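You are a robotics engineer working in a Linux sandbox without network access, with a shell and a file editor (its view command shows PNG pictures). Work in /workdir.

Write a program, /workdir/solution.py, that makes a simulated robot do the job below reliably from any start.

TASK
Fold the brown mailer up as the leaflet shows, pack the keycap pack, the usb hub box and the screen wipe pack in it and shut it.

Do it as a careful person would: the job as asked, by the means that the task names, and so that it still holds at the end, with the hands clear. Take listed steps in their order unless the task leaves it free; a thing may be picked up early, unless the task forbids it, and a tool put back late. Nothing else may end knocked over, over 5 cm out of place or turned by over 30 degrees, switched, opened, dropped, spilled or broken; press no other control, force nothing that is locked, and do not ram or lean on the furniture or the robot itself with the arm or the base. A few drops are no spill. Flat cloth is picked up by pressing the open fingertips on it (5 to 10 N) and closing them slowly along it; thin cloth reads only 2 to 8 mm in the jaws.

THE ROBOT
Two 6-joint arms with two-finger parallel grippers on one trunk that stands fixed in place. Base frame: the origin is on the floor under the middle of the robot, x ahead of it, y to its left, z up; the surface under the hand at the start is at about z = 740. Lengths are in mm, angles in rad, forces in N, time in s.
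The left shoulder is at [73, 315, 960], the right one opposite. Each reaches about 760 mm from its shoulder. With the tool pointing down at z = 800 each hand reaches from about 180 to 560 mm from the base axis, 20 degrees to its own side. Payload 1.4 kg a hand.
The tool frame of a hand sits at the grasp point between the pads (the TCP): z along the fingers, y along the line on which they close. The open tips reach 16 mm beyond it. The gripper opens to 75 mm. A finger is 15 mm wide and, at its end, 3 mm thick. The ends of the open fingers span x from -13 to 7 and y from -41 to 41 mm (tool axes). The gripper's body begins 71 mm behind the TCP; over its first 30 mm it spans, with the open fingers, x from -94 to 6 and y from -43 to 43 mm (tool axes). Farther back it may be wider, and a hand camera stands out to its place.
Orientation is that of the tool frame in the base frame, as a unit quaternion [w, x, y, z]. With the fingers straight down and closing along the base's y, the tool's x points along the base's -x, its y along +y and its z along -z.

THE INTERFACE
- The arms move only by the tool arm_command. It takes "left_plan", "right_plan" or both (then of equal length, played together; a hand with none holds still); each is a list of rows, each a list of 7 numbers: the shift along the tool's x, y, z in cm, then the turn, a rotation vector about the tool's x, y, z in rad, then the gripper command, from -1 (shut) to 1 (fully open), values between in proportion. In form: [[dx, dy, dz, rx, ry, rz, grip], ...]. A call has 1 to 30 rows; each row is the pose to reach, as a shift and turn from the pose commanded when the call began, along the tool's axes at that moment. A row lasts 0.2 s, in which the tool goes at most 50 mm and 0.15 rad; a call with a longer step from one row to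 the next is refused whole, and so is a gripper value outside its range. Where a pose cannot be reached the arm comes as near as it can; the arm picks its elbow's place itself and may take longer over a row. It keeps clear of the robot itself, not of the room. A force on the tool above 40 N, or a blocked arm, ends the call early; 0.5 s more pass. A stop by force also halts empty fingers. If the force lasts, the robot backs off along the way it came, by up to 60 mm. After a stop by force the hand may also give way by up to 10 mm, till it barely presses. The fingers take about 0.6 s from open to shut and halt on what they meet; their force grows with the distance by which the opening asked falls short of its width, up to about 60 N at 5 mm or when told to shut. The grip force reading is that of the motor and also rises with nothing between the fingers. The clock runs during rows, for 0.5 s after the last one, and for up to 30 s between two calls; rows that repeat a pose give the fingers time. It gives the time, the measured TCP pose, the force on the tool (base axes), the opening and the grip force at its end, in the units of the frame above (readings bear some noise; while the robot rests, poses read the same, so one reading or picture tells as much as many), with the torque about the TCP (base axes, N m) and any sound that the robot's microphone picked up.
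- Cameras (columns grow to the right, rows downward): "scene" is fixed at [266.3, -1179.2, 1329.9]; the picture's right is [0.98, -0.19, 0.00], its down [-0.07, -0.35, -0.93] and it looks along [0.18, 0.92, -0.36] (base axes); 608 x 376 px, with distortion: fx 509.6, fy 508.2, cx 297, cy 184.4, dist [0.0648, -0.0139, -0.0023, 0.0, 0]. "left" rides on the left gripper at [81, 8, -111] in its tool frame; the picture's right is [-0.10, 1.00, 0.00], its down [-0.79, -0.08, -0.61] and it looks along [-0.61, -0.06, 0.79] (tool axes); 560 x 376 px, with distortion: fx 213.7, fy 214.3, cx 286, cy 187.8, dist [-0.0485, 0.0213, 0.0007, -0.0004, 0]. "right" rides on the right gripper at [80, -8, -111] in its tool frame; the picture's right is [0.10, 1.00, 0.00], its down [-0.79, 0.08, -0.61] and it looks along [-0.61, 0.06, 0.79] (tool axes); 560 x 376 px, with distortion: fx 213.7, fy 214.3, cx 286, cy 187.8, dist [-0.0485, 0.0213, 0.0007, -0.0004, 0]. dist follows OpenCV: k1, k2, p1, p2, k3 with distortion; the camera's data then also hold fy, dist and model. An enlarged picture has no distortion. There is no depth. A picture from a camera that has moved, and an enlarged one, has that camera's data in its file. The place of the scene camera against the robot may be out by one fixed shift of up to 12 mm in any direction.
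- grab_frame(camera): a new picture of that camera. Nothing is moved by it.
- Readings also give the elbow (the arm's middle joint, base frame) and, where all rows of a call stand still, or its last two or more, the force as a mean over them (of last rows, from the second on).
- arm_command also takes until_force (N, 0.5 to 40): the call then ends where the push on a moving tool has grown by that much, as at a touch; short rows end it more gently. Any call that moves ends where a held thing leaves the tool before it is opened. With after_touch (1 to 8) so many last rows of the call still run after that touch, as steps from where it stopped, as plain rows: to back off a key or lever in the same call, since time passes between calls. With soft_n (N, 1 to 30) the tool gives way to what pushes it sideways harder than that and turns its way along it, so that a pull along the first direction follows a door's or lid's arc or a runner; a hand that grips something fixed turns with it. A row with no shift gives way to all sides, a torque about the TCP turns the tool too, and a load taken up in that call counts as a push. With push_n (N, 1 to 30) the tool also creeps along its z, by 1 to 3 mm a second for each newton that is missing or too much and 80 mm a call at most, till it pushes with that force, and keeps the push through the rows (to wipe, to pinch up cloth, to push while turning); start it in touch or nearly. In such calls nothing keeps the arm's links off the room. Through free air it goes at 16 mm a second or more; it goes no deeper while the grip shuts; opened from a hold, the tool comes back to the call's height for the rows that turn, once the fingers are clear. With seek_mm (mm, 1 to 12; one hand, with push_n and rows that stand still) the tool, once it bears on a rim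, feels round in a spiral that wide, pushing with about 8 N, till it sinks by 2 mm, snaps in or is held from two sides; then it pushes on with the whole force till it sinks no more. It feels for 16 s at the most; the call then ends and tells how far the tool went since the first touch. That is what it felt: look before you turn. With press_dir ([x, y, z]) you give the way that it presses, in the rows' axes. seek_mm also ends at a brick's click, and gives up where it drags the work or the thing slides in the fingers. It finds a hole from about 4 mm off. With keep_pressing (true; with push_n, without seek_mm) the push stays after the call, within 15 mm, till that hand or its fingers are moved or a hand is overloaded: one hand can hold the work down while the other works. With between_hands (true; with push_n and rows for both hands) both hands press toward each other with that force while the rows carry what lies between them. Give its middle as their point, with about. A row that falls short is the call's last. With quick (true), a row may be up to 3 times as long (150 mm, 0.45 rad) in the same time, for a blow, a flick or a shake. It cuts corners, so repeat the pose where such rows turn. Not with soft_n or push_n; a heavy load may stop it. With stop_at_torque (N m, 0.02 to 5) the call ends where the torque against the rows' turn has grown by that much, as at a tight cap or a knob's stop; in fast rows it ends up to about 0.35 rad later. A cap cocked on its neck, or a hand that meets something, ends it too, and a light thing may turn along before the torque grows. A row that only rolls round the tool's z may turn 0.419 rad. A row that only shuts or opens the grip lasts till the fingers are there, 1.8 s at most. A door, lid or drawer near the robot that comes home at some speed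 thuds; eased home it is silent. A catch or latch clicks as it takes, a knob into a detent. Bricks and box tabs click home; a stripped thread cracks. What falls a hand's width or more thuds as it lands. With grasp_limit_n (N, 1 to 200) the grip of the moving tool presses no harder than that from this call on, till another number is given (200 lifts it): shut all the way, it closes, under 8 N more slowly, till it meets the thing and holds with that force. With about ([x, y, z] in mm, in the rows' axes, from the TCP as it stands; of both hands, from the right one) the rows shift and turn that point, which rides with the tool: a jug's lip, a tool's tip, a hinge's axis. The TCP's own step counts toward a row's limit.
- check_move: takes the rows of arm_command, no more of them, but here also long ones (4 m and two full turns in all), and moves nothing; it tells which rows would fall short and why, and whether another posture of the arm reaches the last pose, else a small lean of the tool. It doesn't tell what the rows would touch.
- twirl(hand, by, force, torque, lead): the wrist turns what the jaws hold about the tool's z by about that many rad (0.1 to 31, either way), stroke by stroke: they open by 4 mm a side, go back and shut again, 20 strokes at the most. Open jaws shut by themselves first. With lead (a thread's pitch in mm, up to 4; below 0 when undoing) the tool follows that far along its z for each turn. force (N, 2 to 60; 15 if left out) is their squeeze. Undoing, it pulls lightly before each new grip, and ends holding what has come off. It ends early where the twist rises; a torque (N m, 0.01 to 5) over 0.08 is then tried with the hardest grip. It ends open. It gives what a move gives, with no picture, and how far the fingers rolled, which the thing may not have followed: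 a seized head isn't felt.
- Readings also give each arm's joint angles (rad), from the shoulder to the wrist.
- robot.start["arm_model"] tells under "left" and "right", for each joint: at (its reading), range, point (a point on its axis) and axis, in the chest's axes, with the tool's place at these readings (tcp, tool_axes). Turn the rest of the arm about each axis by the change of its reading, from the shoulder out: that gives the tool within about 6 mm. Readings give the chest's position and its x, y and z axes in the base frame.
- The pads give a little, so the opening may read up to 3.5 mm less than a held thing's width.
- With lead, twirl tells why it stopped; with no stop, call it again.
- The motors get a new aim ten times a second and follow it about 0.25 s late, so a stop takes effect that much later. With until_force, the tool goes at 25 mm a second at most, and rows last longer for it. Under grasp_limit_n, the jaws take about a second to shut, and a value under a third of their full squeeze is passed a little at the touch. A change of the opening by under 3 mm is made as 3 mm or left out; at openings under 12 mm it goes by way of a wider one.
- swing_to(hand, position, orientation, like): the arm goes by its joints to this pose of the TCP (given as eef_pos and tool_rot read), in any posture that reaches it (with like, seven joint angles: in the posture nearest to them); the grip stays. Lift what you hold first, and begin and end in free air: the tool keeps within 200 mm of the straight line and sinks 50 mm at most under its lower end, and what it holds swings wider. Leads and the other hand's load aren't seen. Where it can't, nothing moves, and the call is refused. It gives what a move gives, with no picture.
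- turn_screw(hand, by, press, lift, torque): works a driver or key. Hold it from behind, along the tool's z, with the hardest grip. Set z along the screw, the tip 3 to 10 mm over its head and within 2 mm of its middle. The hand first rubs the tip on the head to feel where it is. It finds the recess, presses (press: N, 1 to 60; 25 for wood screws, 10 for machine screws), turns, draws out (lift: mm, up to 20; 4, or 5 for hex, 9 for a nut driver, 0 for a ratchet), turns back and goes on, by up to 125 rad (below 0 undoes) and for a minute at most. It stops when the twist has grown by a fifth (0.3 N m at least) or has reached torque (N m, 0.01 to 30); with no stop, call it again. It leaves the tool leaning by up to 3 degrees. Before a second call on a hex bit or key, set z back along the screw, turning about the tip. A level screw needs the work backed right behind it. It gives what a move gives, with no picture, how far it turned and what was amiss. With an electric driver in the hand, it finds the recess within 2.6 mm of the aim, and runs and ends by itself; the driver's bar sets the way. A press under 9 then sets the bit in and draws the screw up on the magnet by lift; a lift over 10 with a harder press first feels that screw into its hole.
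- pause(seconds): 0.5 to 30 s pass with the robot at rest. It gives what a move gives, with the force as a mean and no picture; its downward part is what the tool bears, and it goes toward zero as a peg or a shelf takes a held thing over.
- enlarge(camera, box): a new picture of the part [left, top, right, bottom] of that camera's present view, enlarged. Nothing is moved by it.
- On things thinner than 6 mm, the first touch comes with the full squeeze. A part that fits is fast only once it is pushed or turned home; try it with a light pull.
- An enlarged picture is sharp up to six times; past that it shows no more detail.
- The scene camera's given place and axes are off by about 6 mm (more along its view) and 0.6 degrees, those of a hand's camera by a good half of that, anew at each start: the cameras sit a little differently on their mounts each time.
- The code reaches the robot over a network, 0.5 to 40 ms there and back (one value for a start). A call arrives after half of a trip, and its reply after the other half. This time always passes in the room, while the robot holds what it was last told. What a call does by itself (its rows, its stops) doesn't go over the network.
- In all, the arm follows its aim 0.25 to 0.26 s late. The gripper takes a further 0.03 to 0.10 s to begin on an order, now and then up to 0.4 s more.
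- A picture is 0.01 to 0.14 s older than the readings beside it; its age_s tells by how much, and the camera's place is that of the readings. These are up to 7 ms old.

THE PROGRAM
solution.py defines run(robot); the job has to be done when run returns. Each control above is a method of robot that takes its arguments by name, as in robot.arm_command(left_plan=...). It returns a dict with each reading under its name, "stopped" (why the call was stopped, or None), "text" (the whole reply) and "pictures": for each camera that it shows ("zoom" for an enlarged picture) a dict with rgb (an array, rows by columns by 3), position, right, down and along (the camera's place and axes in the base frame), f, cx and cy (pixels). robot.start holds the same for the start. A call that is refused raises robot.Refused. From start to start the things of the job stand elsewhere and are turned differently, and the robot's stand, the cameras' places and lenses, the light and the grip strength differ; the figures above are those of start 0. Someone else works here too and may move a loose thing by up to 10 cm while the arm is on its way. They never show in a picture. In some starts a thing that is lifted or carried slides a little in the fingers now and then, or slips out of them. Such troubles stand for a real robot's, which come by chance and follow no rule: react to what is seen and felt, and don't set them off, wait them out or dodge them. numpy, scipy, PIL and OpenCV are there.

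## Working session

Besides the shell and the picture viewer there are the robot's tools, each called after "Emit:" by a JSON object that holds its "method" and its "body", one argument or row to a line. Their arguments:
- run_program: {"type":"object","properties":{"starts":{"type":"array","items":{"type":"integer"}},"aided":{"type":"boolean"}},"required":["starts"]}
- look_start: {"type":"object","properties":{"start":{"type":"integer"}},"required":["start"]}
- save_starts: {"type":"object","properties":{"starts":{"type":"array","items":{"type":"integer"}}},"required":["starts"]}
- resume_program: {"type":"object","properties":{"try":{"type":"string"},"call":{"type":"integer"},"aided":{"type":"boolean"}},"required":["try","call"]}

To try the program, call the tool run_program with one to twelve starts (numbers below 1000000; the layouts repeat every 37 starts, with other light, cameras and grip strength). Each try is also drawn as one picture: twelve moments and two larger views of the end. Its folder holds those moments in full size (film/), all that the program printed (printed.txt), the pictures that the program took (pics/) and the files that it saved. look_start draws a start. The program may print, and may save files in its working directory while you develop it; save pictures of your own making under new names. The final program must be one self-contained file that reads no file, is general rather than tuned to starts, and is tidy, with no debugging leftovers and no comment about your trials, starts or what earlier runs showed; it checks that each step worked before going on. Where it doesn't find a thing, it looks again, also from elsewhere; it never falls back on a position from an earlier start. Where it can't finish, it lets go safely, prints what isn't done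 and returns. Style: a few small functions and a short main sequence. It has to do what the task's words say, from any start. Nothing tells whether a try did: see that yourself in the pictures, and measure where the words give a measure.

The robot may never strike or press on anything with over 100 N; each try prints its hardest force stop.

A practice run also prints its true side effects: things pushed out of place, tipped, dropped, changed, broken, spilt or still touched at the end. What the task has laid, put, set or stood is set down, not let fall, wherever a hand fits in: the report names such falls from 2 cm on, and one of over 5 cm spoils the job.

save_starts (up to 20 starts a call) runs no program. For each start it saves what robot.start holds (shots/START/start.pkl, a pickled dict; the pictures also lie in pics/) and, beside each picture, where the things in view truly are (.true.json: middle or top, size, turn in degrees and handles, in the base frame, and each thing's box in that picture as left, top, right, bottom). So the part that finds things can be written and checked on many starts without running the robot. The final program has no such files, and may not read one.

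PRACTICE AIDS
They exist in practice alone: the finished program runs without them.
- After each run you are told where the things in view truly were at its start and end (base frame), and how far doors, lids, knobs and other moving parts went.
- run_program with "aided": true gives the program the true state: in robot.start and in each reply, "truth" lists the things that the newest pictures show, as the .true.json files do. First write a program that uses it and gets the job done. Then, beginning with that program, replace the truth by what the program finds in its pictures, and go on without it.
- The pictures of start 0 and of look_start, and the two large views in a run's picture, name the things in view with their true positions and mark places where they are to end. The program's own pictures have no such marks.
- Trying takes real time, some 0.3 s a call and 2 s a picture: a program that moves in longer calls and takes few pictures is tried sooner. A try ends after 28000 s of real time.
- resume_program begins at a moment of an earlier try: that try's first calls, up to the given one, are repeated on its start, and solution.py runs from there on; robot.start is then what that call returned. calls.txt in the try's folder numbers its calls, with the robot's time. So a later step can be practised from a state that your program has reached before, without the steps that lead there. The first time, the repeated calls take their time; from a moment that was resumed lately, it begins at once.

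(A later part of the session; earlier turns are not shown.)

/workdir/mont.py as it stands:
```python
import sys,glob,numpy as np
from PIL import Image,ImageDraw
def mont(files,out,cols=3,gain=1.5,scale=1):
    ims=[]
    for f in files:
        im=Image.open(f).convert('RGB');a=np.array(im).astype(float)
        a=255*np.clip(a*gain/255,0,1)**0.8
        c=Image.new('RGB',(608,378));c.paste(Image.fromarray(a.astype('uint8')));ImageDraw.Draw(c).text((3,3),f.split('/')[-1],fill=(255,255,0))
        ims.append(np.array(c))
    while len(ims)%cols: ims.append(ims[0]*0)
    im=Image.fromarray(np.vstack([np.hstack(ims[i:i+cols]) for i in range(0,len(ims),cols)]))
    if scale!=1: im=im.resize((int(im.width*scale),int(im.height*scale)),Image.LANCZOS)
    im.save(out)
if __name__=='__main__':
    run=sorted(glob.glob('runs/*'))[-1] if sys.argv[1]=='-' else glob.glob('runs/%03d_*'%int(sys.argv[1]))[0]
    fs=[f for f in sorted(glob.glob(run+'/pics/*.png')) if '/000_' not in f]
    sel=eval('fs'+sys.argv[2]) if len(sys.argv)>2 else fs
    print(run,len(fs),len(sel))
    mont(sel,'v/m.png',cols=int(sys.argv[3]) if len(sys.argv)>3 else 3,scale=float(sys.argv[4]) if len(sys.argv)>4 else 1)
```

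```bash
cd /workdir; cat src/core.py src/model.py
```

```text
"""Folds a roll-end mailer, packs three things in it and shuts it.

Places on the mailer are given in its own frame: u from the middle of its base toward the lid, v to the side, z up (mm).
Angles of creases and of the tool are in degrees. The joints are soft, so a push is made by commanding them past the
touch. Mostly one hand holds the mailer while the other works; `steps` at the end lists the job.
"""
import copy
import re
from contextlib import contextmanager, suppress
from itertools import product

import cv2
import numpy as np
from scipy.ndimage import map_coordinates
from scipy.optimize import least_squares
from scipy.spatial.transform import Rotation

TABLE = 740.0
CARD = 3.0
LEFT, RIGHT = 1, -1


class Trouble(Exception):
    """A step could not be done."""


# ---------------------------------------------------------------- geometry

def sin(degrees):
    return np.sin(np.radians(degrees))


def cos(degrees):
    return np.cos(np.radians(degrees))


def rotation(vector):
    return cv2.Rodrigues(np.array(vector, float))[0]


def rotvec(matrix):
    return Rotation.from_matrix(matrix).as_rotvec()


def about_z(degrees):
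    return rotation([0, 0, np.radians(degrees)])


def unit(v):
    return v / np.linalg.norm(v, axis=-1, keepdims=True)


# -------------------------------------------------------------------- arms

LINKS = np.array([[20, 0, 0], [0, 0, 264], [245, 0, 60], [74, 0, 0], [0, 0, 0], [166.3, 0, -44]])
JOINT_AXES = (2, 1, 1, 1, 2, 0)
LOWER = np.array([-2.58, -1.535, -1.535, -1.535, -1.535, -2.059])
UPPER = np.array([2.58, 2.059, 1.483, 1.535, 1.535, 2.059])
FLANGE = np.array([[0, 0, 1.0], [0, 1, 0], [-1, 0, 0]])
STIFFNESS = np.array([80, 80, 80, 10, 10, 10.0])  # N m / rad
FRICTION = np.array([7.7, 11.5, 18, 21, 18, 15]) / 1000  # rad by which a joint trails its command
LOAD_FRICTION = np.array([0, 2, 0, 7, 0, 0]) / 1000  # and for each N m that it bears
SAG = np.array([0, 4, 1, 1, 0, 0]) / 1000
TIP = 16.0
CAMERA = np.array([90, 0, -122])  # the back of a hand's camera in the tool frame
HULL = np.array([CAMERA + (0, 20, 0), CAMERA - (0, 20, 0), *product((6, -94), (-45, 45), (-71, -120))])
TRUNK = 180.0  # how far ahead a hand's hull must stay to clear the robot's own platform
# Mean and spread (mm, mrad) of the terms by which a hand differs from its readings, as in error_terms.
ERROR_PRIOR = np.array([
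    (-2, 8), (0, 8), (-7, 4), (0, 35), (12, 30), (0, 35),  # joint zeros
    (-3, .2), (-1.6, .5), (-.5, .2), (-2.7, 1.4), (-2.2, 1.7), (-2.8, 2.7),  # backlash
    (-1.3, 1), (0, 1.3), (6.7, 1), (3.2, 1), (0, 1), (-.6, 1),  # joint scales
    (1.5, .3), (0, .3), (6.4, 1.5), (6.7, 1.8), (1.7, .1), (1.7, .1),  # bending and play under weight
    (0, 12), (-1, 10), (-2.7, 2), (0, 3), (-15.5, 7),  # seat of the shoulder
    (-1.8, .3), (0, .3), (-1.4, .5), (0, 2.5), (-2, 1),  # seat of the hand
    (-2.5, .1), (-2.7, .1), (-.8, .1)])  # link lengths


def chain(side, q):
    """The tool's place and axes, and each joint's place and axis."""
    p, R, points, axes = np.array([60, 300.0 * side, 960]), np.eye(3), [], []
    for angle, axis, link in zip(q, JOINT_AXES, LINKS):
        points.append(p)
        axes.append(R[:, axis])
        R = R @ rotation(np.eye(3)[axis] * angle)
        p = p + R @ link
    return p, R @ FLANGE, np.array(points), np.array(axes)


def solve_joints(side, p, R):
    """Joint angles for a tool pose; the arm is left stretched where it cannot reach."""
    wrist = p - 166.3 * R[:, 2] - 44 * R[:, 0] - [60, 300 * side, 960]
    pan = np.arctan2(wrist[1], wrist[0])
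    M = rotation([0, 0, -pan]) @ R @ FLANGE.T
    pitch = np.pi / 2 - np.arctan2(M[0, 0], -M[2, 0])
    r, z = np.hypot(*wrist[:2]) - 20 - 74 * np.cos(pitch), wrist[2] + 74 * np.sin(pitch)
    upper, fore = np.linalg.norm(LINKS[1:3], axis=1)
    span = np.clip(np.hypot(r, z), 20, upper + fore - .1)
    shoulder = np.arctan2(r, z) - np.arccos((upper ** 2 + span ** 2 - fore ** 2) / (2 * upper * span))
    elbow = np.arctan2(245, -60) - np.arccos((upper ** 2 + fore ** 2 - span ** 2) / (2 * upper * fore))
    return np.array([pan, shoulder, elbow, pitch - shoulder - elbow,
                     np.arcsin(np.clip(M[1, 0], -1, 1)), np.arctan2(-M[1, 2], M[1, 1])])


def joint_room(q):
    """How far the posture is from a joint's limit or a stretched elbow."""
    return min((q - LOWER).min(), (UPPER - q).min(), q[2] + 1.1)


def statics(side, q):
    """The tool's Jacobian, and the torque of the arm's own weight at each joint."""
    p, R, P, axes = chain(side, q)
    centres = [*(P[1:4] + P[2:5]) / 2, P[4] + 20 * R[:, 2], P[4] + 75 * R[:, 2]]
    weight = np.zeros(6)
    for n, (centre, mass) in enumerate(zip(centres, (1.47, .98, .47, .4, .55)), 2):
        arm = centre - P[:n]
        weight[:n] += mass * 9.81e-3 * (arm[:, 0] * axes[:n, 1] - arm[:, 1] * axes[:n, 0])
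    return np.vstack([np.cross(axes, p - P).T, axes.T]), weight


def error_terms(side, q, drive):
    """Shift and turn of the true hand for one unit of each term of ERROR_PRIOR."""
    p, R, P, _ = chain(side, q)
    J, weight = statics(side, q)
    J, one, none = J / 1000, np.eye(3), np.zeros((3, 3))
    return np.hstack([
        J, J * drive, J * q, (J * weight)[:, 1:5], (J * np.tanh(weight / .05))[:, 3:5],
        np.vstack([one, none]), np.vstack([np.cross(one, p - P[0]).T, one])[:, :2] / 1000,
        np.vstack([R, none]), np.vstack([none, R])[:, :2] / 1000,
        np.vstack([unit(P[2:5] - P[1:4]).T, none])])


def attitude(side, yaw, pitch, roll, tilt=0):
    """Tool axes: camera turned outward by yaw; wrist leant to the camera by pitch, sideways by roll, to the robot by tilt."""
    lean = rotation(np.radians([-side * roll, 0, 0])) @ rotation(np.radians([0, -pitch, 0]))
    return rotation(np.radians([0, -tilt, 0])) @ about_z(-side * yaw) @ lean @ np.diag([-1.0, 1, -1])


class Aim:
    """Where a hand is to be: the middle of its fingertips, its axes, its opening, and the force and torque it exerts."""

    def __init__(self, tip, axes, width=0.0, push=(0, 0, 0), twist=(0, 0, 0)):
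        self.axes, self.width = axes, width
        self.tip, self.push, self.twist = np.array([tip, push, twist], float)

    def but(self, shift=(0, 0, 0), width=None, push=(0, 0, 0)):
        return Aim(self.tip + shift, self.axes, self.width if width is None else width, push)

    def toward(self, other, share):
        turn = rotation(rotvec(other.axes @ self.axes.T) * share)
        return Aim(self.tip + (other.tip - self.tip) * share, turn @ self.axes,
                   self.width + (other.width - self.width) * share, self.push + (other.push - self.push) * share,
                   self.twist + (other.twist - self.twist) * share)

    def way_to(self, other):
        return [self.toward(other, share) for share in np.linspace(.2, 1, 5)]

    def camera(self):
        return self.tip + self.axes @ (CAMERA - (0, 0, TIP))

    def rows_to(self, other, step):
        turn = np.linalg.norm(rotvec(other.axes @ self.axes.T))
        return int(np.ceil(max(1, np.linalg.norm(other.tip - self.tip) / step, turn / (.1 if step < 15 else .2))))


class Arm:
    """One arm: what it was told, where it truly is, and how to command it past its friction."""

    def __init__(self, side, reading):
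        self.side, self.name = side, "left" if side == LEFT else "right"
        self.terms, self.load, self.clicked = ERROR_PRIOR[:, 0].copy(), None, False
        self.certainty = np.diag(ERROR_PRIOR[:, 1] ** -2.0)
        self.read(reading)
        self.restart(self.q, self.width)

    def read(self, reading):
        w, x, y, z = reading[self.name + "_tool_rot"]
        axes = Rotation.from_quat([x, y, z, w]).as_matrix()
        self.q = solve_joints(self.side, np.array(reading[self.name + "_eef_pos"]), axes)
        self.width = reading[self.name + "_width"]

    def restart(self, command, width):
        self.command, self.sent, self.wanted, self.drive = command, command, self.q, np.zeros(6)
        self.aim, self.trim = Aim(self.tip(), self.pose()[1], width), np.zeros(3)

    def present_terms(self):
        drive = np.clip((self.command - self.q) / (FRICTION + [0, .018, 0, .004, 0, 0]), -1, 1)
        return error_terms(self.side, self.q, drive)

    def pose(self):
        p, R = chain(self.side, self.q)[:2]
        error = self.present_terms() @ self.terms
        return p + error[:3], rotation(error[3:]) @ R

    def tip(self):
        p, R = self.pose()
        return p + TIP * R[:, 2]

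    def learn(self, miss, covariance, centre):
        """Improves the error terms from a shift and turn about `centre` by which the hand was seen to be off."""
        terms = self.present_terms()
        terms[:3] += np.cross(terms[3:].T, centre - self.pose()[0]).T
        weighted = terms.T @ np.linalg.inv(covariance + np.diag([.6] * 3 + [.0025] * 3) ** 2)
        self.certainty = self.certainty + weighted @ terms
        self.terms = self.terms + np.linalg.solve(self.certainty, weighted @ miss)

    def joints(self, aim, drive=0):
        p = aim.tip - TIP * aim.axes[:, 2]
        q = solve_joints(self.side, p, aim.axes)
        for _ in range(2):
            error = error_terms(self.side, q, drive) @ self.terms
            q = solve_joints(self.side, p - error[:3], rotation(-error[3:]) @ aim.axes)
        return q

    def reaches(self, *aims):
        for q in map(self.joints, aims):
            p, R = chain(self.side, q)[:2]
            if joint_room(q) < .08 or p[0] + (HULL @ R[0]).min() < TRUNK:
                return False
        return True

    def bearing(self, point):
        """The yaw at which a tool at this point has its camera toward the shoulder."""
        return np.degrees(np.arctan2(300 - point[1] * self.side, point[0] - 60))

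    def eased(self, aim):
        """The aim, with the tool turned to point away from the shoulder as little as is needed to reach it."""
        easy = Aim(aim.tip, attitude(self.side, self.bearing(aim.tip), 55, 0), aim.width, aim.push)
        for share in np.arange(0, .33, .02):
            if joint_room(self.joints(aim.toward(easy, share))) > .05:
                return aim.toward(easy, share)
        raise Trouble(f"the {self.name} arm does not reach")

    def advance(self, aim):
        """Takes the next aim of a path and gives the joint angles and the opening to command for it."""
        q = self.joints(aim.but(self.trim))
        self.drive = np.clip(self.drive + (q - self.wanted) / .003, -1, 1)
        J, weight = statics(self.side, q)
        lead = FRICTION + LOAD_FRICTION * abs(weight) - self.terms[6:12] / 1000
        command = q + self.drive * lead - SAG + J.T @ np.r_[aim.push, aim.twist] / 1000 / STIFFNESS
        self.aim, self.wanted, self.command = aim, q, np.clip(command, LOWER + .01, UPPER - .01)
        return self.command, aim.width

    def rows(self, commands):
        """The rows for these joint angles and openings, from the pose that was sent last."""
        p0, R0 = chain(self.side, self.sent)[:2]
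        rows = []
        for q, width in commands:
            p, R = chain(self.side, q)[:2]
            grip = min(width / 37.5 - 1, 1) if width > 6 else -1
            rows.append([float(v) for v in (*R0.T @ (p - p0) / 10, *rotvec(R0.T @ R), grip)])
        return rows


class Body:
    """Both arms."""

    def __init__(self, robot, arms):
        self.robot, self.arms = robot, arms

    def take(self, reply):
        for arm in self.arms:
            arm.read(reply)
        return reply

    def wait(self, seconds):
        self.take(self.robot.pause(seconds=seconds))

    def go(self, ways, step=8, **options):
        """Leads each arm through its aims in straight lines, at `step` mm a row."""
        paths = {arm: [arm.aim] for arm in ways}
        for aims in zip(*(map(arm.eased, way) for arm, way in ways.items())):
            count = max(path[-1].rows_to(aim, step) for path, aim in zip(paths.values(), aims))
            for path, aim in zip(paths.values(), aims):
                path += [path[-1].toward(aim, k / count) for k in range(1, count + 1)]
        self.play({arm: [arm.advance(aim) for aim in path[1:]] for arm, path in paths.items()}, options)

    def travel(self, ways):
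        """A quick move through free air that eases off at its end."""
        eased = {}
        for arm, (*before, last) in ways.items():
            arm.trim = np.zeros(3)
            eased[arm] = before + [[arm.aim, *before][-1].toward(last, share) for share in (.8, .92, .98, 1)]
        self.go(eased, 30)

    def follow(self, ways, step=6, most=12, repeats=0):
        """Like go, but after each aim makes up for what the hands fell short by, up to `most` mm."""
        for aims in zip(*ways.values()):
            for _ in range(1 + repeats):
                self.go({arm: [aim] for arm, aim in zip(ways, aims)}, step)
                misses = [arm.aim.tip - arm.tip() for arm in ways]
                for arm, miss in zip(ways, misses):
                    arm.trim = np.clip(arm.trim + .7 * miss, -most, most)
                if np.abs(misses).max() < 2:
                    break

    def play(self, commands, options):
        """Sends the commands. A stop for card that slid off a finger is no reason not to go on."""
        stops, done, count = 0, 0, max(map(len, commands.values()))
        while done < count:
            parts = {arm: commands.get(arm, [(arm.command, arm.aim.width)] * count)[done:done + 30]
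                     for arm in self.arms if arm in commands or arm.sent is not arm.command}
            plans = {arm.name + "_plan": arm.rows(part) for arm, part in parts.items()}
            reply = self.take(self.robot.arm_command(quick=True, **plans, **options))
            options = {}
            for arm, part in parts.items():
                arm.sent = part[-1][0]
                arm.clicked |= arm in commands and "click" in reply["text"]
            if not reply["stopped"] and "out of reach" not in reply["text"]:
                done += 30
                continue
            for arm in self.arms:
                if reply["stopped"] or (arm.name + " hand out of reach" in reply["text"] and not arm.aim.push.any()):
                    arm.sent = arm.q
            slid = re.search(r"row (\d+).*left the tool", reply["stopped"] or "")
            if not slid or stops > 8 or any(arm.load for arm in commands):
                raise Trouble(reply["stopped"] or "a move fell short")
            stops, done = stops + 1, done + int(slid[1]) - 1


# ------------------------------------------------------------- the mailer

def mirrored(half):
    """A whole outline from its left half."""
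    return half + [(u, -v) for u, v in half[::-1]]


def die_cut():
    """The blank's panels (u toward the lid, v to the left): parent, a point of the hinge, its axis, outline."""
    panels = {
        "base": (None, (0, 0), (1, 0), mirrored([(-56.5, 93.3), (56.5, 93.3)])),
        "front": ("base", (-56.5, 0), (0, 1),
                  mirrored([(-56.5, 90), (-119, 90), (-119, 11.5), (-111.2, 7.7), (-108, .1)])),
        "back": ("base", (56.5, 0), (0, -1), mirrored([(56.5, 90), (119.6, 90)])),
        "lid": ("back", (119.6, 0), (0, -1), mirrored([(119.6, 82.3), (229.5, 82.3)])),
        "tuck": ("lid", (229.5, 0), (0, -1),
                 mirrored([(229.5, 77.7), (265.7, 76.6), (275, 73.6), (282.2, 66.6), (285.8, 56.5)]))}
    sided = {
        "front ear": ("front", [(-116.7, 90), (-115.3, 117), (-101.2, 141.8), (-63, 141.8), (-59.5, 138), (-59.5, 90)]),
        "back ear": ("back", [(59.5, 90), (59.5, 138), (63, 141.8), (101.2, 141.8), (115.3, 117), (116.7, 90)]),
        "outer": ("base", [(-57.5, 93.3), (-57.5, 156.3), (57.5, 156.3), (57.5, 93.3)]),
        "top": ("outer", [(-53.8, 156.3), (-53.5, 163.2), (53.5, 163.2), (53.8, 156.3)]),
        "inner": ("top", [(-53.5, 163.2), (-50.5, 223.3), (-41, 223.4), (-39, 225.5), (-21, 225.5), (-19, 223.4),
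                          (19, 223.4), (21, 225.5), (39, 225.5), (41, 223.4), (50.5, 223.3), (53.5, 163.2)]),
        "wing": ("lid", [(123, 82.3), (127.9, 99.8), (136.2, 111.3), (152.2, 125.1), (168.9, 135.3),
                         (203.2, 135.3), (222.9, 82.3)])}
    for side in (LEFT, RIGHT):
        for name, (parent, outline) in sided.items():
            panels[name, side] = (parent if parent in panels else (parent, side), (0, side * outline[0][1]),
                                  (side, 0), [(u, side * v) for u, v in outline])
    return panels


PANELS = die_cut()


class Thing:
    """Something that stands on the table, with its own frame."""

    def __init__(self, x=0.0, y=0.0, turn=0.0):
        self.put(x, y, turn)

    def put(self, x, y, turn):
        self.place, self.centre, self.axes = np.array([x, y, turn], float), np.array([x, y, TABLE]), about_z(turn)

    def moved(self, place, **changes):
        thing = copy.copy(self)
        thing.put(*place)
        vars(thing).update(changes)
        return thing

    def world(self, point):
        return self.centre + np.asarray(point) @ self.axes.T

    def local(self, point):
        return (point - self.centre) @ self.axes


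class Pack(Thing):
    """A small box, known by its colour and size."""
    SIDES = np.array([np.roll([(end, -1, -1), (end, -1, 1), (end, 1, 1), (end, 1, -1)], k, 1)
                      for k in range(3) for end in (-1, 1)]) / 2

    def __init__(self, name, colour, *size):
        super().__init__()
        self.name, self.colour, self.size = name, colour, np.array(size, float)

    def faces(self):
        return self.world((self.SIDES + [0, 0, .5]) * self.size)


class Mailer(Thing):
    """The mailer, with the angle of each of its creases."""
    name, colour = "mailer", "brown"

    def __init__(self, *place):
        super().__init__(*place)
        self.folds = dict.fromkeys(PANELS, 0.0)

    def frames(self):
        """Turn and shift that take each panel's middle plane from the flat blank to the room."""
        frames = {None: (self.axes, self.centre + [0, 0, CARD / 2])}
        for name, (parent, point, axis, _) in PANELS.items():
            R, t = frames[parent]
            hinge, fold = np.array([*point, 0]), rotation(np.radians(self.folds[name]) * np.array([*axis, 0]))
            frames[name] = (R @ fold, t + R @ (hinge - fold @ hinge))
        return [np.array([frames[name][k] for name in PANELS]) for k in (0, 1)]

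    def faces(self):
        return [np.array(panel[3]) @ R[:, :2].T + t + R[:, 2] * off
                for panel, R, t in zip(PANELS.values(), *self.frames()) for off in (-CARD / 2, CARD / 2)]


def folded(panel, point, *angles):
    """Where a point of a panel comes to lie when the panel, its parent and so on are folded by these angles."""
    for angle in angles:
        panel, hinge, axis, _ = PANELS[panel]
        point = (*hinge, CARD / 2) + rotation(np.radians(angle) * np.array([*axis, 0])) @ np.subtract(point, (*hinge, CARD / 2))
    return point
```

```bash
cd /workdir; cat src/see.py; cat mk.sh fin.sh; cat dev.py
```

```text
# ------------------------------------------------------------------ seeing

FINGER_OUTLINE = np.array([(-30, 1.2, -11), (-7, .3, 16), (6, .2, 16.9), (6, 3.3, 18.3), (6, 8.2, -9.5), (6, 25.5, -51)])


def grown(mask, size):
    return cv2.dilate(np.uint8(mask), np.ones((size, size))) > 0


def shrunk(mask, size):
    return ~grown(~mask, size)


class View:
    """A picture sorted by colour, and the place of its camera."""

    def __init__(self, picture):
        self.focal = np.array([picture["f"], picture.get("fy", picture["f"])])
        self.middle = np.array([picture["cx"], picture["cy"]])
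        u, _, vt = np.linalg.svd(np.array([picture["right"], picture["down"], picture["along"]]).T)
        self.eye, self.axes = np.array(picture["position"], float), u @ vt
        lens = np.r_[np.c_[np.diag(self.focal), self.middle], [[0, 0, 1]]]
        maps = cv2.initUndistortRectifyMap(lens, np.array(picture.get("dist", np.zeros(5)), float), None, lens,
                                           picture["rgb"].shape[1::-1], cv2.CV_32F)
        rgb = cv2.remap(np.float32(picture["rgb"]) + 2, *maps, cv2.INTER_LINEAR, borderMode=cv2.BORDER_REPLICATE)
        self.sort_colours(cv2.GaussianBlur(rgb, (0, 0), .7))

    def sort_colours(self, rgb):
        plain = rgb[rgb[..., 0] < 1.22 * rgb[..., 2]]
        black, light = np.percentile(plain[:, 1], (8, 60))
        white = np.median(plain[plain[:, 1] >= light], 0)
        rgb = rgb * (white[1] / white)
        self.grey, self.vivid = rgb.mean(2), np.ptp(rgb, axis=2)
        rg, gb = np.log(rgb[..., 0] / rgb[..., 1]), np.log(rgb[..., 1] / rgb[..., 2])
        hues = {"brown": (rg + gb > .27) & (gb < 2.8 * rg), "yellow": (gb > .55) & (gb > 2.8 * rg) & (rg > 0),
                "green": (rg < -.13) & (gb > .04), "blue": (rg < -.1) & (gb < -.18)}
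        cores = {name: shrunk(hue & (self.vivid > 8), 2) for name, hue in hues.items()}
        cores["brown"] &= ~grown(shrunk(cores["yellow"], 3), 9)
        strong = self.vivid > .45 * cv2.dilate(self.vivid, np.ones((7, 7)))
        self.masks = {name: core | (grown(core, 5) & strong) for name, core in cores.items()}
        dark = (self.grey < 2.2 * black) & ~cores["brown"]
        self.masks["robot"] = grown(shrunk(dark, 6), 10)
        self.masks["brown"] |= dark & grown(cores["brown"], 9)
        self.background = ~np.any(list(self.masks.values()), 0)

    def card(self):
        """What is brown, but for small patches, such as the leaflet's drawings, and all that lies close to them."""
        _, labels, stats, _ = cv2.connectedComponentsWithStats(np.uint8(self.masks["brown"]))
        small = (stats[:, 4] > 25) & (stats[:, 4] < min(2500, .2 * stats[1:, 4].max(initial=0)))
        return self.masks["brown"] & ~self.masks["robot"] & ~grown(small[labels] & ~self.masks["robot"], 45)

    def project(self, points):
        d = (points - self.eye) @ self.axes
        return self.middle + self.focal * d[..., :2] / np.maximum(d[..., 2:], 1)

    def sample(self, image, frame, us, vs, z, outside=0.0):
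        """The image on a level grid in the frame of a thing."""
        grid = frame.world(np.stack(np.broadcast_arrays(us[:, None], vs, z), -1))
        return map_coordinates(image.T, self.project(grid).transpose(2, 0, 1), order=1, cval=outside)

    def silhouette(self, faces):
        """How much of each pixel these polygons cover."""
        height, width = self.grey.shape
        canvas = np.zeros((2 * height, 2 * width), np.uint8)
        for face in faces:
            if ((face - self.eye) @ self.axes[:, 2]).min() < 10:
                face = np.linspace(face, np.roll(face, -1, 0), 20, axis=1).reshape(-1, 3)
                face = face[(face - self.eye) @ self.axes[:, 2] > 10]
            if len(face):
                cv2.fillPoly(canvas, [np.int32(self.project(face) * 32 + 8.5)], 255, shift=4)
        return cv2.resize(canvas, (width, height), interpolation=cv2.INTER_AREA) / np.float32(255)


class Fit:
    """Fits the numbers of a model, which gives polygons for them, to what has one colour in some views."""

    def __init__(self, views, colour, model, expected, spreads):
        self.model, self.expected, self.spreads = model, np.array(expected, float), np.array(spreads, float)
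        self.x, self.views = self.expected.copy(), views
        self.seen = [np.float32(view.card() if colour == "brown" else view.masks[colour]) for view in views]
        self.known = [seen + view.background for view, seen in zip(views, self.seen)]

    def misfit(self, x, coarse):
        faces, parts = self.model(x), [(x - self.expected) / self.spreads]
        for view, seen, known in zip(self.views, self.seen, self.known):
            image = (view.silhouette(faces) - seen) * known
            for _ in range(coarse):
                image = cv2.pyrDown(image) * 1.4
            parts.append(image.ravel())
        return np.concatenate(parts)

    def scan(self, index, values):
        trials = [self.x]
        for value in values:
            trials.append(self.x.copy())
            trials[-1][index] = value
        self.x = min(trials, key=lambda x: np.square(self.misfit(x, 2)).sum())

    def refine(self, levels):
        for coarse in levels:
            steps = np.eye(len(self.x)) * .4 * 2 ** coarse
            slopes = np.array([self.misfit(self.x + step, coarse) - self.misfit(self.x - step, coarse) for step in steps])
            self.covariance = 4 * steps @ np.linalg.inv(slopes @ slopes.T) @ steps
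            way = np.linalg.solve(slopes @ slopes.T, slopes @ self.misfit(self.x, coarse)) @ steps * 2
            self.x = min((self.x - share * way for share in (0, .5, 1, 2, 4)),
                         key=lambda x: np.square(self.misfit(x, coarse)).sum())
        return self.x

    def agreement(self):
        """The share of the model's outline along which the colour is seen to end."""
        good = bad = 0
        for view, seen in zip(self.views, self.seen):
            shape = view.silhouette(self.model(self.x)) > .5
            inner, outer = shrunk(shape, 5) & ~shrunk(shape, 7), grown(shape, 7) & ~grown(shape, 5)
            good += seen[inner].sum()
            bad += view.background[inner].sum() + seen[outer].sum()
        return good / (good + bad + 20)


def locate(thing, views):
    """Puts the thing where it best fits a patch of its colour on the table; tells whether there is one."""
    best = least = .7
    for view in views:
        _, _, stats, middles = cv2.connectedComponentsWithStats(np.uint8(view.masks[thing.colour]))
        for patch in 1 + np.argsort(-stats[1:, 4])[:5]:
            ray = view.axes @ np.r_[(middles[patch] - view.middle) / view.focal, 1]
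            x, y, _ = view.eye + ray * (TABLE + 8 - view.eye[2]) / min(ray[2], -.01)
            area = view.silhouette(thing.moved((x, y, 0)).faces()).sum()
            if not (150 < x < 800 and abs(y) < 720 and .25 * area < stats[patch, 4] < 2.5 * area):
                continue
            fit = Fit([view], thing.colour, lambda place: thing.moved(place).faces(), (x, y, 0), (200, 200, 500))
            size = int(np.log2(area) / 2) - 2
            fit.refine([size] * 3)
            fit.scan(2, range(-90, 90, 12))
            fit.refine(np.repeat(range(size, 0, -1), 2))
            if fit.agreement() > best:
                best = fit.agreement()
                thing.put(*fit.x)
    return best > least


def fit_mailer(mailer, views, creases):
    """Sees anew where the mailer stands, how its walls and lid lean, and how far these creases are folded."""
    folds = mailer.folds
    spreads = {name: .3 if folds["inner", LEFT] > 80 else 5 for name in ("front", "back") if folds[name] > 5}
    spreads.update({name: 4 for name, before in (("lid", "back"), ("tuck", "tuck")) if folds[before] > 30})
    spreads.update({("back ear", side): 5 for side in (LEFT, RIGHT) if folds["back"] > 60 > folds["back ear", side] + 50})
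    spreads.update(dict.fromkeys(creases, 20))
    indices = [3 + list(spreads).index(name) for name in creases]
    for reach, levels in ((5, (3, 2)), (80, (5, 5, 4, 4, 4, 3, 3, 2))):
        fit = Fit(views, "brown", lambda x: mailer.moved(x[:3], folds={**folds, **dict(zip(spreads, x[3:]))}).faces(),
                  [*mailer.place, *map(folds.get, spreads)], [reach, reach, reach / 2, *spreads.values()])
        for some in (levels, (2, 1, 1)):
            fit.scan(indices, product(range(0, 100, 23), repeat=len(indices)))
            for index in indices:
                fit.scan(index, range(-28, 120, 7))
            fit.refine(some)
        if fit.agreement() > .75:
            mailer.put(*fit.x[:3])
            return folds.update(zip(spreads, fit.x[3:]))
    raise Trouble("the mailer does not look as expected")


def is_packed(pack, mailer, view):
    """Whether the pack's colour is seen inside the box."""
    inside = mailer.world([(u, v, 15) for u, v in mirrored([(-50, 80), (50, 80)])])
    return (view.silhouette([inside]) * view.masks[pack.colour]).sum() > 150


def far_edge(pack, mailer, view, side):
    """How far to this side the pack reaches in the box, in a view from the other side."""
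    vs, mask = np.arange(90), np.float32(view.masks[pack.colour])
    count, colour = (view.sample(image, mailer, np.arange(-45, 46, 3), side * vs, CARD + pack.size[2]).sum(0)
                     for image in (mask, mask * view.vivid))
    return vs[(count > 4) & (colour > .42 * colour.max())].max(initial=0)


def table_edge(views, farthest):
    """How far ahead the table begins: the last line across the views at which the ground changes in brightness."""
    xs, ys = np.arange(200, max(farthest, 230), 2.0), np.arange(-240, 241, 4)
    ground = np.hstack([view.sample(np.where(shrunk(view.background, 5), np.log(view.grey), np.nan), Thing(), xs, ys, 0, np.nan)
                        for view in views])
    rises = np.ma.masked_invalid(ground[4:] - ground[:-4])
    return xs[:-4][(abs(np.ma.median(rises, 1).filled(0)) > .09) & (rises.count(1) > 20)].max(initial=xs[0])


def fit_mount(picture, p, R, width):
    """The hand camera's place and turn in the tool frame, from the outline of the open fingers."""
    view = View(picture)
    eye, axes = R.T @ (view.eye - p), R.T @ view.axes
    outline = FINGER_OUTLINE + [0, width / 2, 0]
    shares = [np.linspace(*s) for s in ((.1, .8, 6), (.15, .7, 5), (.4, .6, 5), (.15, .85, 8), (.1, .7, 10))]
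    rim = np.array([(a + (b - a) * s, unit(b - a)) for a, b, some in zip(outline, outline[1:], shares) for s in some])
    points, along = np.vstack([rim, rim * [1, -1, 1]]).transpose(1, 0, 2)

    def pixels(nudge, where=points):
        view.eye, view.axes = eye + nudge[:3], rotation(nudge[3:] / 200) @ axes
        return view.project(where)
    nudge = np.zeros(6)
    for reach in (10, 6, 3, 2):
        out = unit((pixels(nudge, points + along / 5) - pixels(nudge))[:, ::-1] * np.repeat([(1, -1), (-1, 1)], len(rim), 0))
        found, rise = steepest_rise(np.log(view.grey + 8) * 50 if reach > 2 else view.grey, pixels(nudge), out, reach)
        nudge = least_squares(lambda x: np.r_[((pixels(x) - found) * out).sum(1)[rise > 6], x[:3] / 10, x[3:] / 4.7],
                              nudge, loss="cauchy", f_scale=max(.5, reach / 5)).x
    return np.r_[eye + nudge[:3], rotvec(rotation(nudge[3:] / 200) @ axes)]


def steepest_rise(image, pixels, ways, reach):
    """Where the image rises most steeply within `reach` pixels along each way, and by how much."""
    steps = np.arange(-reach - 1, reach + 1.01, .25)
    values = map_coordinates(image.T, (pixels + steps[:, None, None] * ways).T, order=1, mode="nearest")
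    rises, steps = values[:, 8:] - values[:, :-8], steps[4:-4]
    best = rises.max(1)
    weights = np.clip(rises - .6 * best[:, None], 0, None) * (abs(steps - steps[rises.argmax(1), None]) < 2) + 1e-9
    offsets = weights @ steps / weights.sum(1)
    return pixels + offsets[:, None] * ways, best * (abs(offsets) < reach - .3)
# sh mk.sh 'FIRST,LAST=..' [RUN MARK]
cat src/core.py src/model.py src/see.py src/job.py src/steps.py dev.py > solution.py
if [ -f "$1" ]; then cat $1; else echo "$1"; fi >> solution.py
if [ -n "$2" ]; then python3 -c "
import pickle,base64,glob,sys
f=glob.glob('runs/$2/log.pkl')[0];d=pickle.load(open(f,'rb'))['marks']['$3'];print(f,d['n'],file=sys.stderr)
print('FIRST=$3;STATE=',base64.b64encode(pickle.dumps(d)))" >> solution.py; fi
python3 -c "import ast;ast.parse(open('solution.py').read())"
cat src/core.py src/model.py src/see.py src/job.py src/steps.py > solution.py; python3 -c "import ast;ast.parse(open('solution.py').read())"; wc -l solution.py
# ---- development harness
import pickle, base64, traceback, time, sys, types, io, zlib
np.set_printoptions(precision=1,suppress=True,linewidth=200)
NAME={'front wall':'front','back wall':'back','lid':'lid','tuck flap':'tuck'};SHORT=dict(front='F',back='B',lid='Lid',tuck='T')
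for _s,_k in((1,'left'),(-1,'right')):
    for _a,_b,_c in(('front ear','front ear','fe'),('back ear','back ear','be'),('outer wall','outer','o'),('wall top','top','t'),('inner wall','inner','i'),('lid wing','wing','w')): NAME[_k+' '+_a]=(_b,_s);SHORT[_b,_s]=_k[0]+_c
def true_mailer(T,fresh):
    m=T['brown mailer'];an=[np.radians(m['yaw']+90)]
    for k,o in(('front wall',90),('back wall',-90),('left outer wall',0),('right outer wall',180)):
        if k in fresh and 'fake' not in T[k]: an+=[np.arctan2(T[k]['axis'][1],T[k]['axis'][0])-np.radians(o)]*2
    r=Mailer(*m['centre'][:2],np.degrees(np.angle(np.exp(2j*np.array(an)).sum())/2));r.folds.update({v:float(T[k]['now']) for k,v in NAME.items() if k in T});return r
def I(x): return str(np.round(x).astype(int).tolist()).replace(',','')
class Spy:
    def __init__(s,r):
        s.r=r;s.start=r.start;s.Refused=r.Refused;s.n=0;s.f=open('out.txt','w');s.T={};s.fresh=set();s.log=[];s.marks={};s.tag='';s.kw={};s.job=None;s.last=r.start;s.old={};s.moves=[];s.looks=[];s.agree=0
        s.seen(r.start)
        if 'scene' in r.start.get('pictures',{}): s.scene={k:v for k,v in r.start['pictures']['scene'].items() if k!='rgb'}
    def seen(s,r):
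        if r.get('truth'):
            d={t['name'].replace('brown mailer ',''):t for t in r['truth']};s.T.update(d);s.fresh=set(d)
            for w,sg in(('back',1),('front',-1)):
                for sd,k in((1,'left'),(-1,'right')):
                    if w+' wall' not in d and f'{k} {w} ear' in d:
                        a=np.array(d[f'{k} {w} ear']['axis'])*sd;s.T[w+' wall']=dict(s.T.get(w+' wall',{}),now=np.degrees(np.arctan2(a[2]*sg,np.hypot(*a[:2])*np.sign(a[0]))),fake=1);s.fresh.add(w+' wall')
    def P(s,*a): print(*a,file=s.f,flush=True)
    def __getattr__(s,name):
        def call(**kw):
            r=getattr(s.r,name)(**kw);s.n+=1;s.seen(r);s.kw=kw
            if 't' in r and 'left_width' in r: s.last=r
            if r.get('stopped'): s.P('! STOPPED',s.n,r['stopped'][:110])
            for l in r['text'].split('\n'):
                if name=='arm_command' and l.strip() and not l.startswith(('t:','left_','right_','left joints','right joints','chest','stopped','truth','stops so')): s.P('!',s.n,l[:200])
            for k,p in (r.get('pictures') or {}).items():
                if name in('grab_frame','enlarge'): s.log.append(dict(n=s.n,tag=s.tag,cam=kw['camera'],pic={**p,'rgb':cv2.imencode('.png',p['rgb'])[1]},T=dict(s.T),fresh=s.fresh,state=s.state()))
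            return r
        return call
    def state(s):
        if s.job is None: return
        s.job.robot=None;b=zlib.compress(pickle.dumps(s.job));s.job.robot=s;return b
    def mark(s,name): s.marks[name]=dict(n=s.n,state=s.state(),scene=s.scene,T=dict(s.T))
    def zoom(s,P,half,tag=''):
        c=s.scene;d=np.array(P)-c['position'];z=d@c['along'];s.tag=tag
        x=c['cx']+c['f']*(d@c['right'])/z;y=c['cy']+c['f']*(d@c['down'])/z;h=c['f']*half/z
        s.enlarge(camera='scene',box=[int(v) for v in(max(0,x-1.6*h),max(0,y-h),min(608,x+1.6*h),min(376,y+h))]);s.tag=''
    def new(s,k,v):
        r='' if s.old.get(k)==v else v;s.old[k]=v;return r
    def place(s,x,y,turn):
        a,b=getattr(s.job,'gauge',(Thing(),Thing()));return np.r_[b.world(a.local(np.array([x,y,740])))[:2],turn-a.place[2]+b.place[2]]
    def packs(s):
        o='';m=s.job.mailer
        for p in s.job.packs:
            if p.name in s.fresh:
                t=s.T[p.name];q=s.place(*t['centre'][:2],t['yaw'])
                if s.new(p.name,str((t['centre'],t['yaw'],t.get('tilt')))): o+=f" {p.name[:3]}{I(m.local(np.r_[q[:2],t['centre'][2]]))}{(q[2]-m.place[2]+90)%180-90:.0f}/{t.get('tilt')}"
        return o
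    def st(s,tag=''):
        b=s.job;m=b.mailer
        o=f"{tag} #{s.n} "+' '.join(s.new(a.name,f"{a.name[0].upper()}{I(m.local(a.tip()))}e{I(m.axes.T@(a.tip()-a.aim.tip))}w{a.width:.{int(7<a.width<13)}f}"+(f"f{s.last[a.name+'_contact_force'][2]:.0f}" if a.name+'_plan' in s.kw and s.last[a.name+'_contact_force'][2]>8 else '')) for a in b.arms)
        if 'brown mailer' in s.fresh: t=s.T['brown mailer'];o+=s.new('M',f" M{I(s.place(*true_mailer(s.T,s.fresh).place)-m.place)}"+(f"/{t.get('tilt')}" if t.get('tilt') else ''))
        o+=' '+' '.join(s.new(k,f"{SHORT[NAME[k]]}={round(s.T[k]['now'],1 if tag in('press','latch_side',' .','lean_wall') and 'wall' in k else None)}") for k in sorted(s.fresh) if k in NAME and (abs(s.T[k]['now'])>1.6 or k in s.old))
        s.P('   '+' '.join((o+s.packs()).split()))
def _wrap(cls,name,after):
    f=getattr(cls,name)
    def g(*a,**k):
        try: return f(*a,**k)
        finally: after(*a,**k)
    setattr(cls,name,g)
def _caller():
    f=sys._getframe(2)
    while f.f_code.co_name in('g','fine','go','travel','follow','<genexpr>','<lambda>'): f=f.f_back
    return f.f_code.co_name
def _went(b,ways,step=8,**k):
    f=sys._getframe(2)
    if f.f_code.co_name=='follow' and _caller() not in FINE: pass
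    elif step<30 or _caller() not in('look','search','survey','inspect','slide','holding'): S.st(_caller())
    for a in ways:
        if not a.aim.push.any(): S.moves.append((a.side,step,_caller(),a.q,a.wanted,a.command,a.drive))
def _agree(f,_=Fit.agreement): S.agree=_(f);return S.agree
def _looked(b,*c,hands=(),**k):
    m=b.mailer;o=f"look {len(hands) and hands[0].name[0]} #{S.n} {I(m.place)} a={S.agree:.2f}"
    t=true_mailer(S.T,S.fresh) if S.T else None
    if t: o+=f" err{m.place-S.place(*t.place)}"
    for n,a in m.folds.items():
        if S.new(('est',n),f'{a:.1f}') not in('','0.0') or (t and abs(t.folds[n]-a)>8): o+=f" {SHORT[n]}={a:.0f}"+(f"({t.folds[n]:.0f})" if t else '')
    S.P(' '+' '.join(o.split()));S.looks.append((S.n,c,len(hands) or 2))
def _locate(th,views,_=locate):
    r=_(th,views);t=S.T.get(th.name);o=''
    if t and r: e=th.place-S.place(*t['centre'][:2],t['yaw']);e[2]=(e[2]+90)%180-90;o=f'err{e}'
    S.P(f' locate #{S.n}',th.name[:6],r,I(th.place),o);return r
def hooks():
    global locate,let_go
    def let_go(b,_=let_go):
        e=sys.exc_info()[1]
        if e: S.P('== RETRY',repr(e),[f'{f.name}:{f.lineno}' for f in traceback.extract_tb(e.__traceback__) if f.name not in('g','fine','go','play','attempt')]);S.zoom(b.mailer.world((0,0,80)),200,'fail')
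        _(b)
    def fine(b,ways,step=8,_=Body.go,**k):
        name=_caller()
        if name not in FINE or step==30: return _(b,ways,step,**k)
        for i,aims in enumerate(zip(*ways.values())):
            if i: S.st(' .')
            _(b,{a:[x] for a,x in zip(ways,aims)},step,**k)
    Body.go=fine
    _wrap(Body,'go',_went);_wrap(Body,'follow',lambda *a,**k:S.st(_caller()));_wrap(Body,'wait',lambda b,t:t>1 and S.st('wait'));_wrap(Job,'look',_looked);Fit.agreement=_agree;locate=_locate
    _wrap(Arm,'learn',lambda a,m,c,_:S.P('  learn',a.name,m*np.repeat([1,1000],3),np.sqrt(np.diag(c))*np.repeat([1,1000],3),round(S.agree,2)))
class Unp(pickle.Unpickler):
    def find_class(s,m,n): return globals()[n] if not m.startswith(('numpy','builtins','copyreg')) and n in globals() else super().find_class(m,n)
def loads(b): return Unp(io.BytesIO(zlib.decompress(b))).load()
_m=types.ModuleType('sol');sys.modules['sol']=_m
for _k,_v in list(globals().items()):
    if isinstance(_v,type) and _v.__module__==Spy.__module__ and _v is not Spy: setattr(_m,_k,_v);_v.__module__='sol'
FIRST,LAST,FINE=0,99,()
def run(robot):
    global S
    S=Spy(robot);hooks()
    try:
        if 'STATE' in globals():
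            d=pickle.loads(base64.b64decode(STATE));b=loads(d['state']);b.holder=None;[vars(a.aim).setdefault('twist',np.zeros(3)) for a in b.arms];b.robot=S;S.n=d['n'];S.scene=d['scene'];S.T={**d['T'],**S.T} if S.T else {}
        else: b=Job(S)
        S.job=b
        if 'test' in globals(): return test(b)
        for i,(name,step,*args) in list(enumerate(steps(b)))[FIRST:LAST+1]:
            S.mark(str(i));S.P(f'== {i} {name} call {S.n} t={S.last["t"]:.0f}')
            step(b,*args) if TRIES==1 else attempt(b,step,*args)
            if i==0 and S.T: b.gauge=(true_mailer(S.T,S.fresh),Thing(*b.mailer.place));S.P(' sites',I(b.first_site),I(b.site),'edge',b.table_edge)
        S.mark(str(i+1));S.P(f'== END call {S.n} t={S.last["t"]:.0f}')
    except Exception as e:
        S.P('== FAIL',repr(e),[f'{f.name}:{f.lineno}' for f in traceback.extract_tb(e.__traceback__) if f.name!='g']);S.zoom(S.job.mailer.world((0,0,80)),200,'fail')
    finally: pickle.dump(dict(log=S.log,marks=S.marks,moves=S.moves,looks=S.looks),open('log.pkl','wb'))
```

```bash
cd /workdir; head -3 runs/107_start1118/calls.txt | cut -c1-250; grep -n -v arm_command runs/107_start1118/calls.txt | cut -c1-100 | awk -F: '$1>480' | grep -v 'seconds.: 1[,}]' | head -150; ls runs/107_start1118/pics/*.png | wc -l
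```

```text
1 2.6 s arm_command
2 4.1 s pause
3 4.1 s grab_frame
483:483 916.0 s pause
484:484 916.0 s grab_frame
485:485 917.6 s pause
486:486 917.6 s grab_frame
487:487 919.4 s pause
488:488 919.4 s grab_frame
489:489 921.0 s pause
490:490 921.0 s grab_frame
494:494 928.0 s pause
495:495 928.0 s grab_frame
497:497 931.2 s pause
498:498 931.2 s grab_frame
503:503 937.9 s pause
521:521 971.5 s pause
522:522 971.5 s grab_frame
523:523 973.1 s pause
524:524 973.1 s grab_frame
525:525 974.9 s pause
526:526 974.9 s grab_frame
527:527 976.5 s pause
528:528 976.5 s grab_frame
533:533 986.1 s pause
534:534 986.2 s grab_frame
536:536 989.3 s pause
537:537 989.4 s grab_frame
539:539 992.7 s pause
540:540 992.7 s grab_frame
542:542 995.9 s pause
543:543 995.9 s grab_frame
548:548 1002.6 s pause
568:568 1037.6 s pause
569:569 1037.7 s grab_frame
570:570 1039.2 s pause
571:571 1039.2 s grab_frame
572:572 1041.0 s pause
573:573 1041.0 s grab_frame
574:574 1042.6 s pause
575:575 1042.6 s grab_frame
576:576 1044.4 s pause
577:577 1044.4 s grab_frame
578:578 1046.0 s pause
579:579 1046.0 s grab_frame
585:585 1054.9 s pause
586:586 1054.9 s grab_frame
603:603 1091.1 s pause
607:607 1100.5 s pause
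608:608 1100.5 s grab_frame
609:609 1102.0 s pause
610:610 1102.1 s grab_frame
613:613 1108.3 s swing_to
616:616 1113.8 s swing_to
618:618 1117.1 s pause
619:619 1117.1 s grab_frame
620:620 1118.6 s pause
621:621 1118.7 s grab_frame
623:623 1123.3 s pause
624:624 1123.3 s grab_frame
625:625 1124.9 s pause
626:626 1124.9 s grab_frame
632:632 1133.9 s pause
633:633 1133.9 s grab_frame
646:646 1153.3 s swing_to
649:649 1159.5 s swing_to
651:651 1163.4 s pause
652:652 1163.4 s grab_frame
653:653 1165.0 s pause
654:654 1165.0 s grab_frame
655:655 1167.0 s pause
656:656 1167.1 s grab_frame
657:657 1168.6 s pause
658:658 1168.6 s grab_frame
664:664 1177.6 s pause
665:665 1177.6 s grab_frame
667:667 1179.3 s swing_to
670:670 1187.1 s swing_to
672:672 1191.0 s pause
673:673 1191.0 s grab_frame
674:674 1192.6 s pause
675:675 1192.6 s grab_frame
676:676 1194.7 s pause
677:677 1194.7 s grab_frame
678:678 1196.3 s pause
679:679 1196.3 s grab_frame
685:685 1205.3 s pause
686:686 1205.3 s grab_frame
699:699 1224.9 s swing_to
702:702 1231.5 s swing_to
704:704 1235.3 s pause
705:705 1235.4 s grab_frame
706:706 1236.9 s pause
707:707 1237.0 s grab_frame
708:708 1238.9 s pause
709:709 1239.0 s grab_frame
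710:710 1240.5 s pause
711:711 1240.6 s grab_frame
717:717 1249.7 s pause
718:718 1249.7 s grab_frame
732:732 1270.6 s swing_to
735:735 1276.9 s swing_to
737:737 1280.8 s pause
738:738 1280.8 s grab_frame
739:739 1282.3 s pause
740:740 1282.4 s grab_frame
741:741 1284.4 s pause
742:742 1284.4 s grab_frame
743:743 1286.0 s pause
744:744 1286.0 s grab_frame
750:750 1295.0 s pause
751:751 1295.0 s grab_frame
765:765 1316.3 s swing_to
768:768 1322.5 s swing_to
115
```

```bash
cd /workdir; ls runs/107_start1118/pics/*.png | tail -36 | xargs -n1 basename | tr '\n' ' '; python3 -c "
import mont,glob
f=sorted(glob.glob('runs/107_start1118/pics/*.png'))
mont.mont(f[-30:-18],'v/m.png',3)"
```

```text
594_left.png 597_left.png 623_left.png 626_right.png 628_left.png 630_right.png 632_left.png 634_right.png 641_left.png 664_left.png 666_right.png 675_left.png 677_right.png 680_left.png 682_right.png 689_left.png 709_left.png 711_right.png 713_left.png 715_right.png 722_left.png 730_left.png 732_right.png 734_left.png 736_right.png 743_left.png 763_left.png 765_right.png 767_left.png 769_right.png 776_left.png 796_left.png 798_right.png 801_left.png 803_right.png 810_left.png 
```

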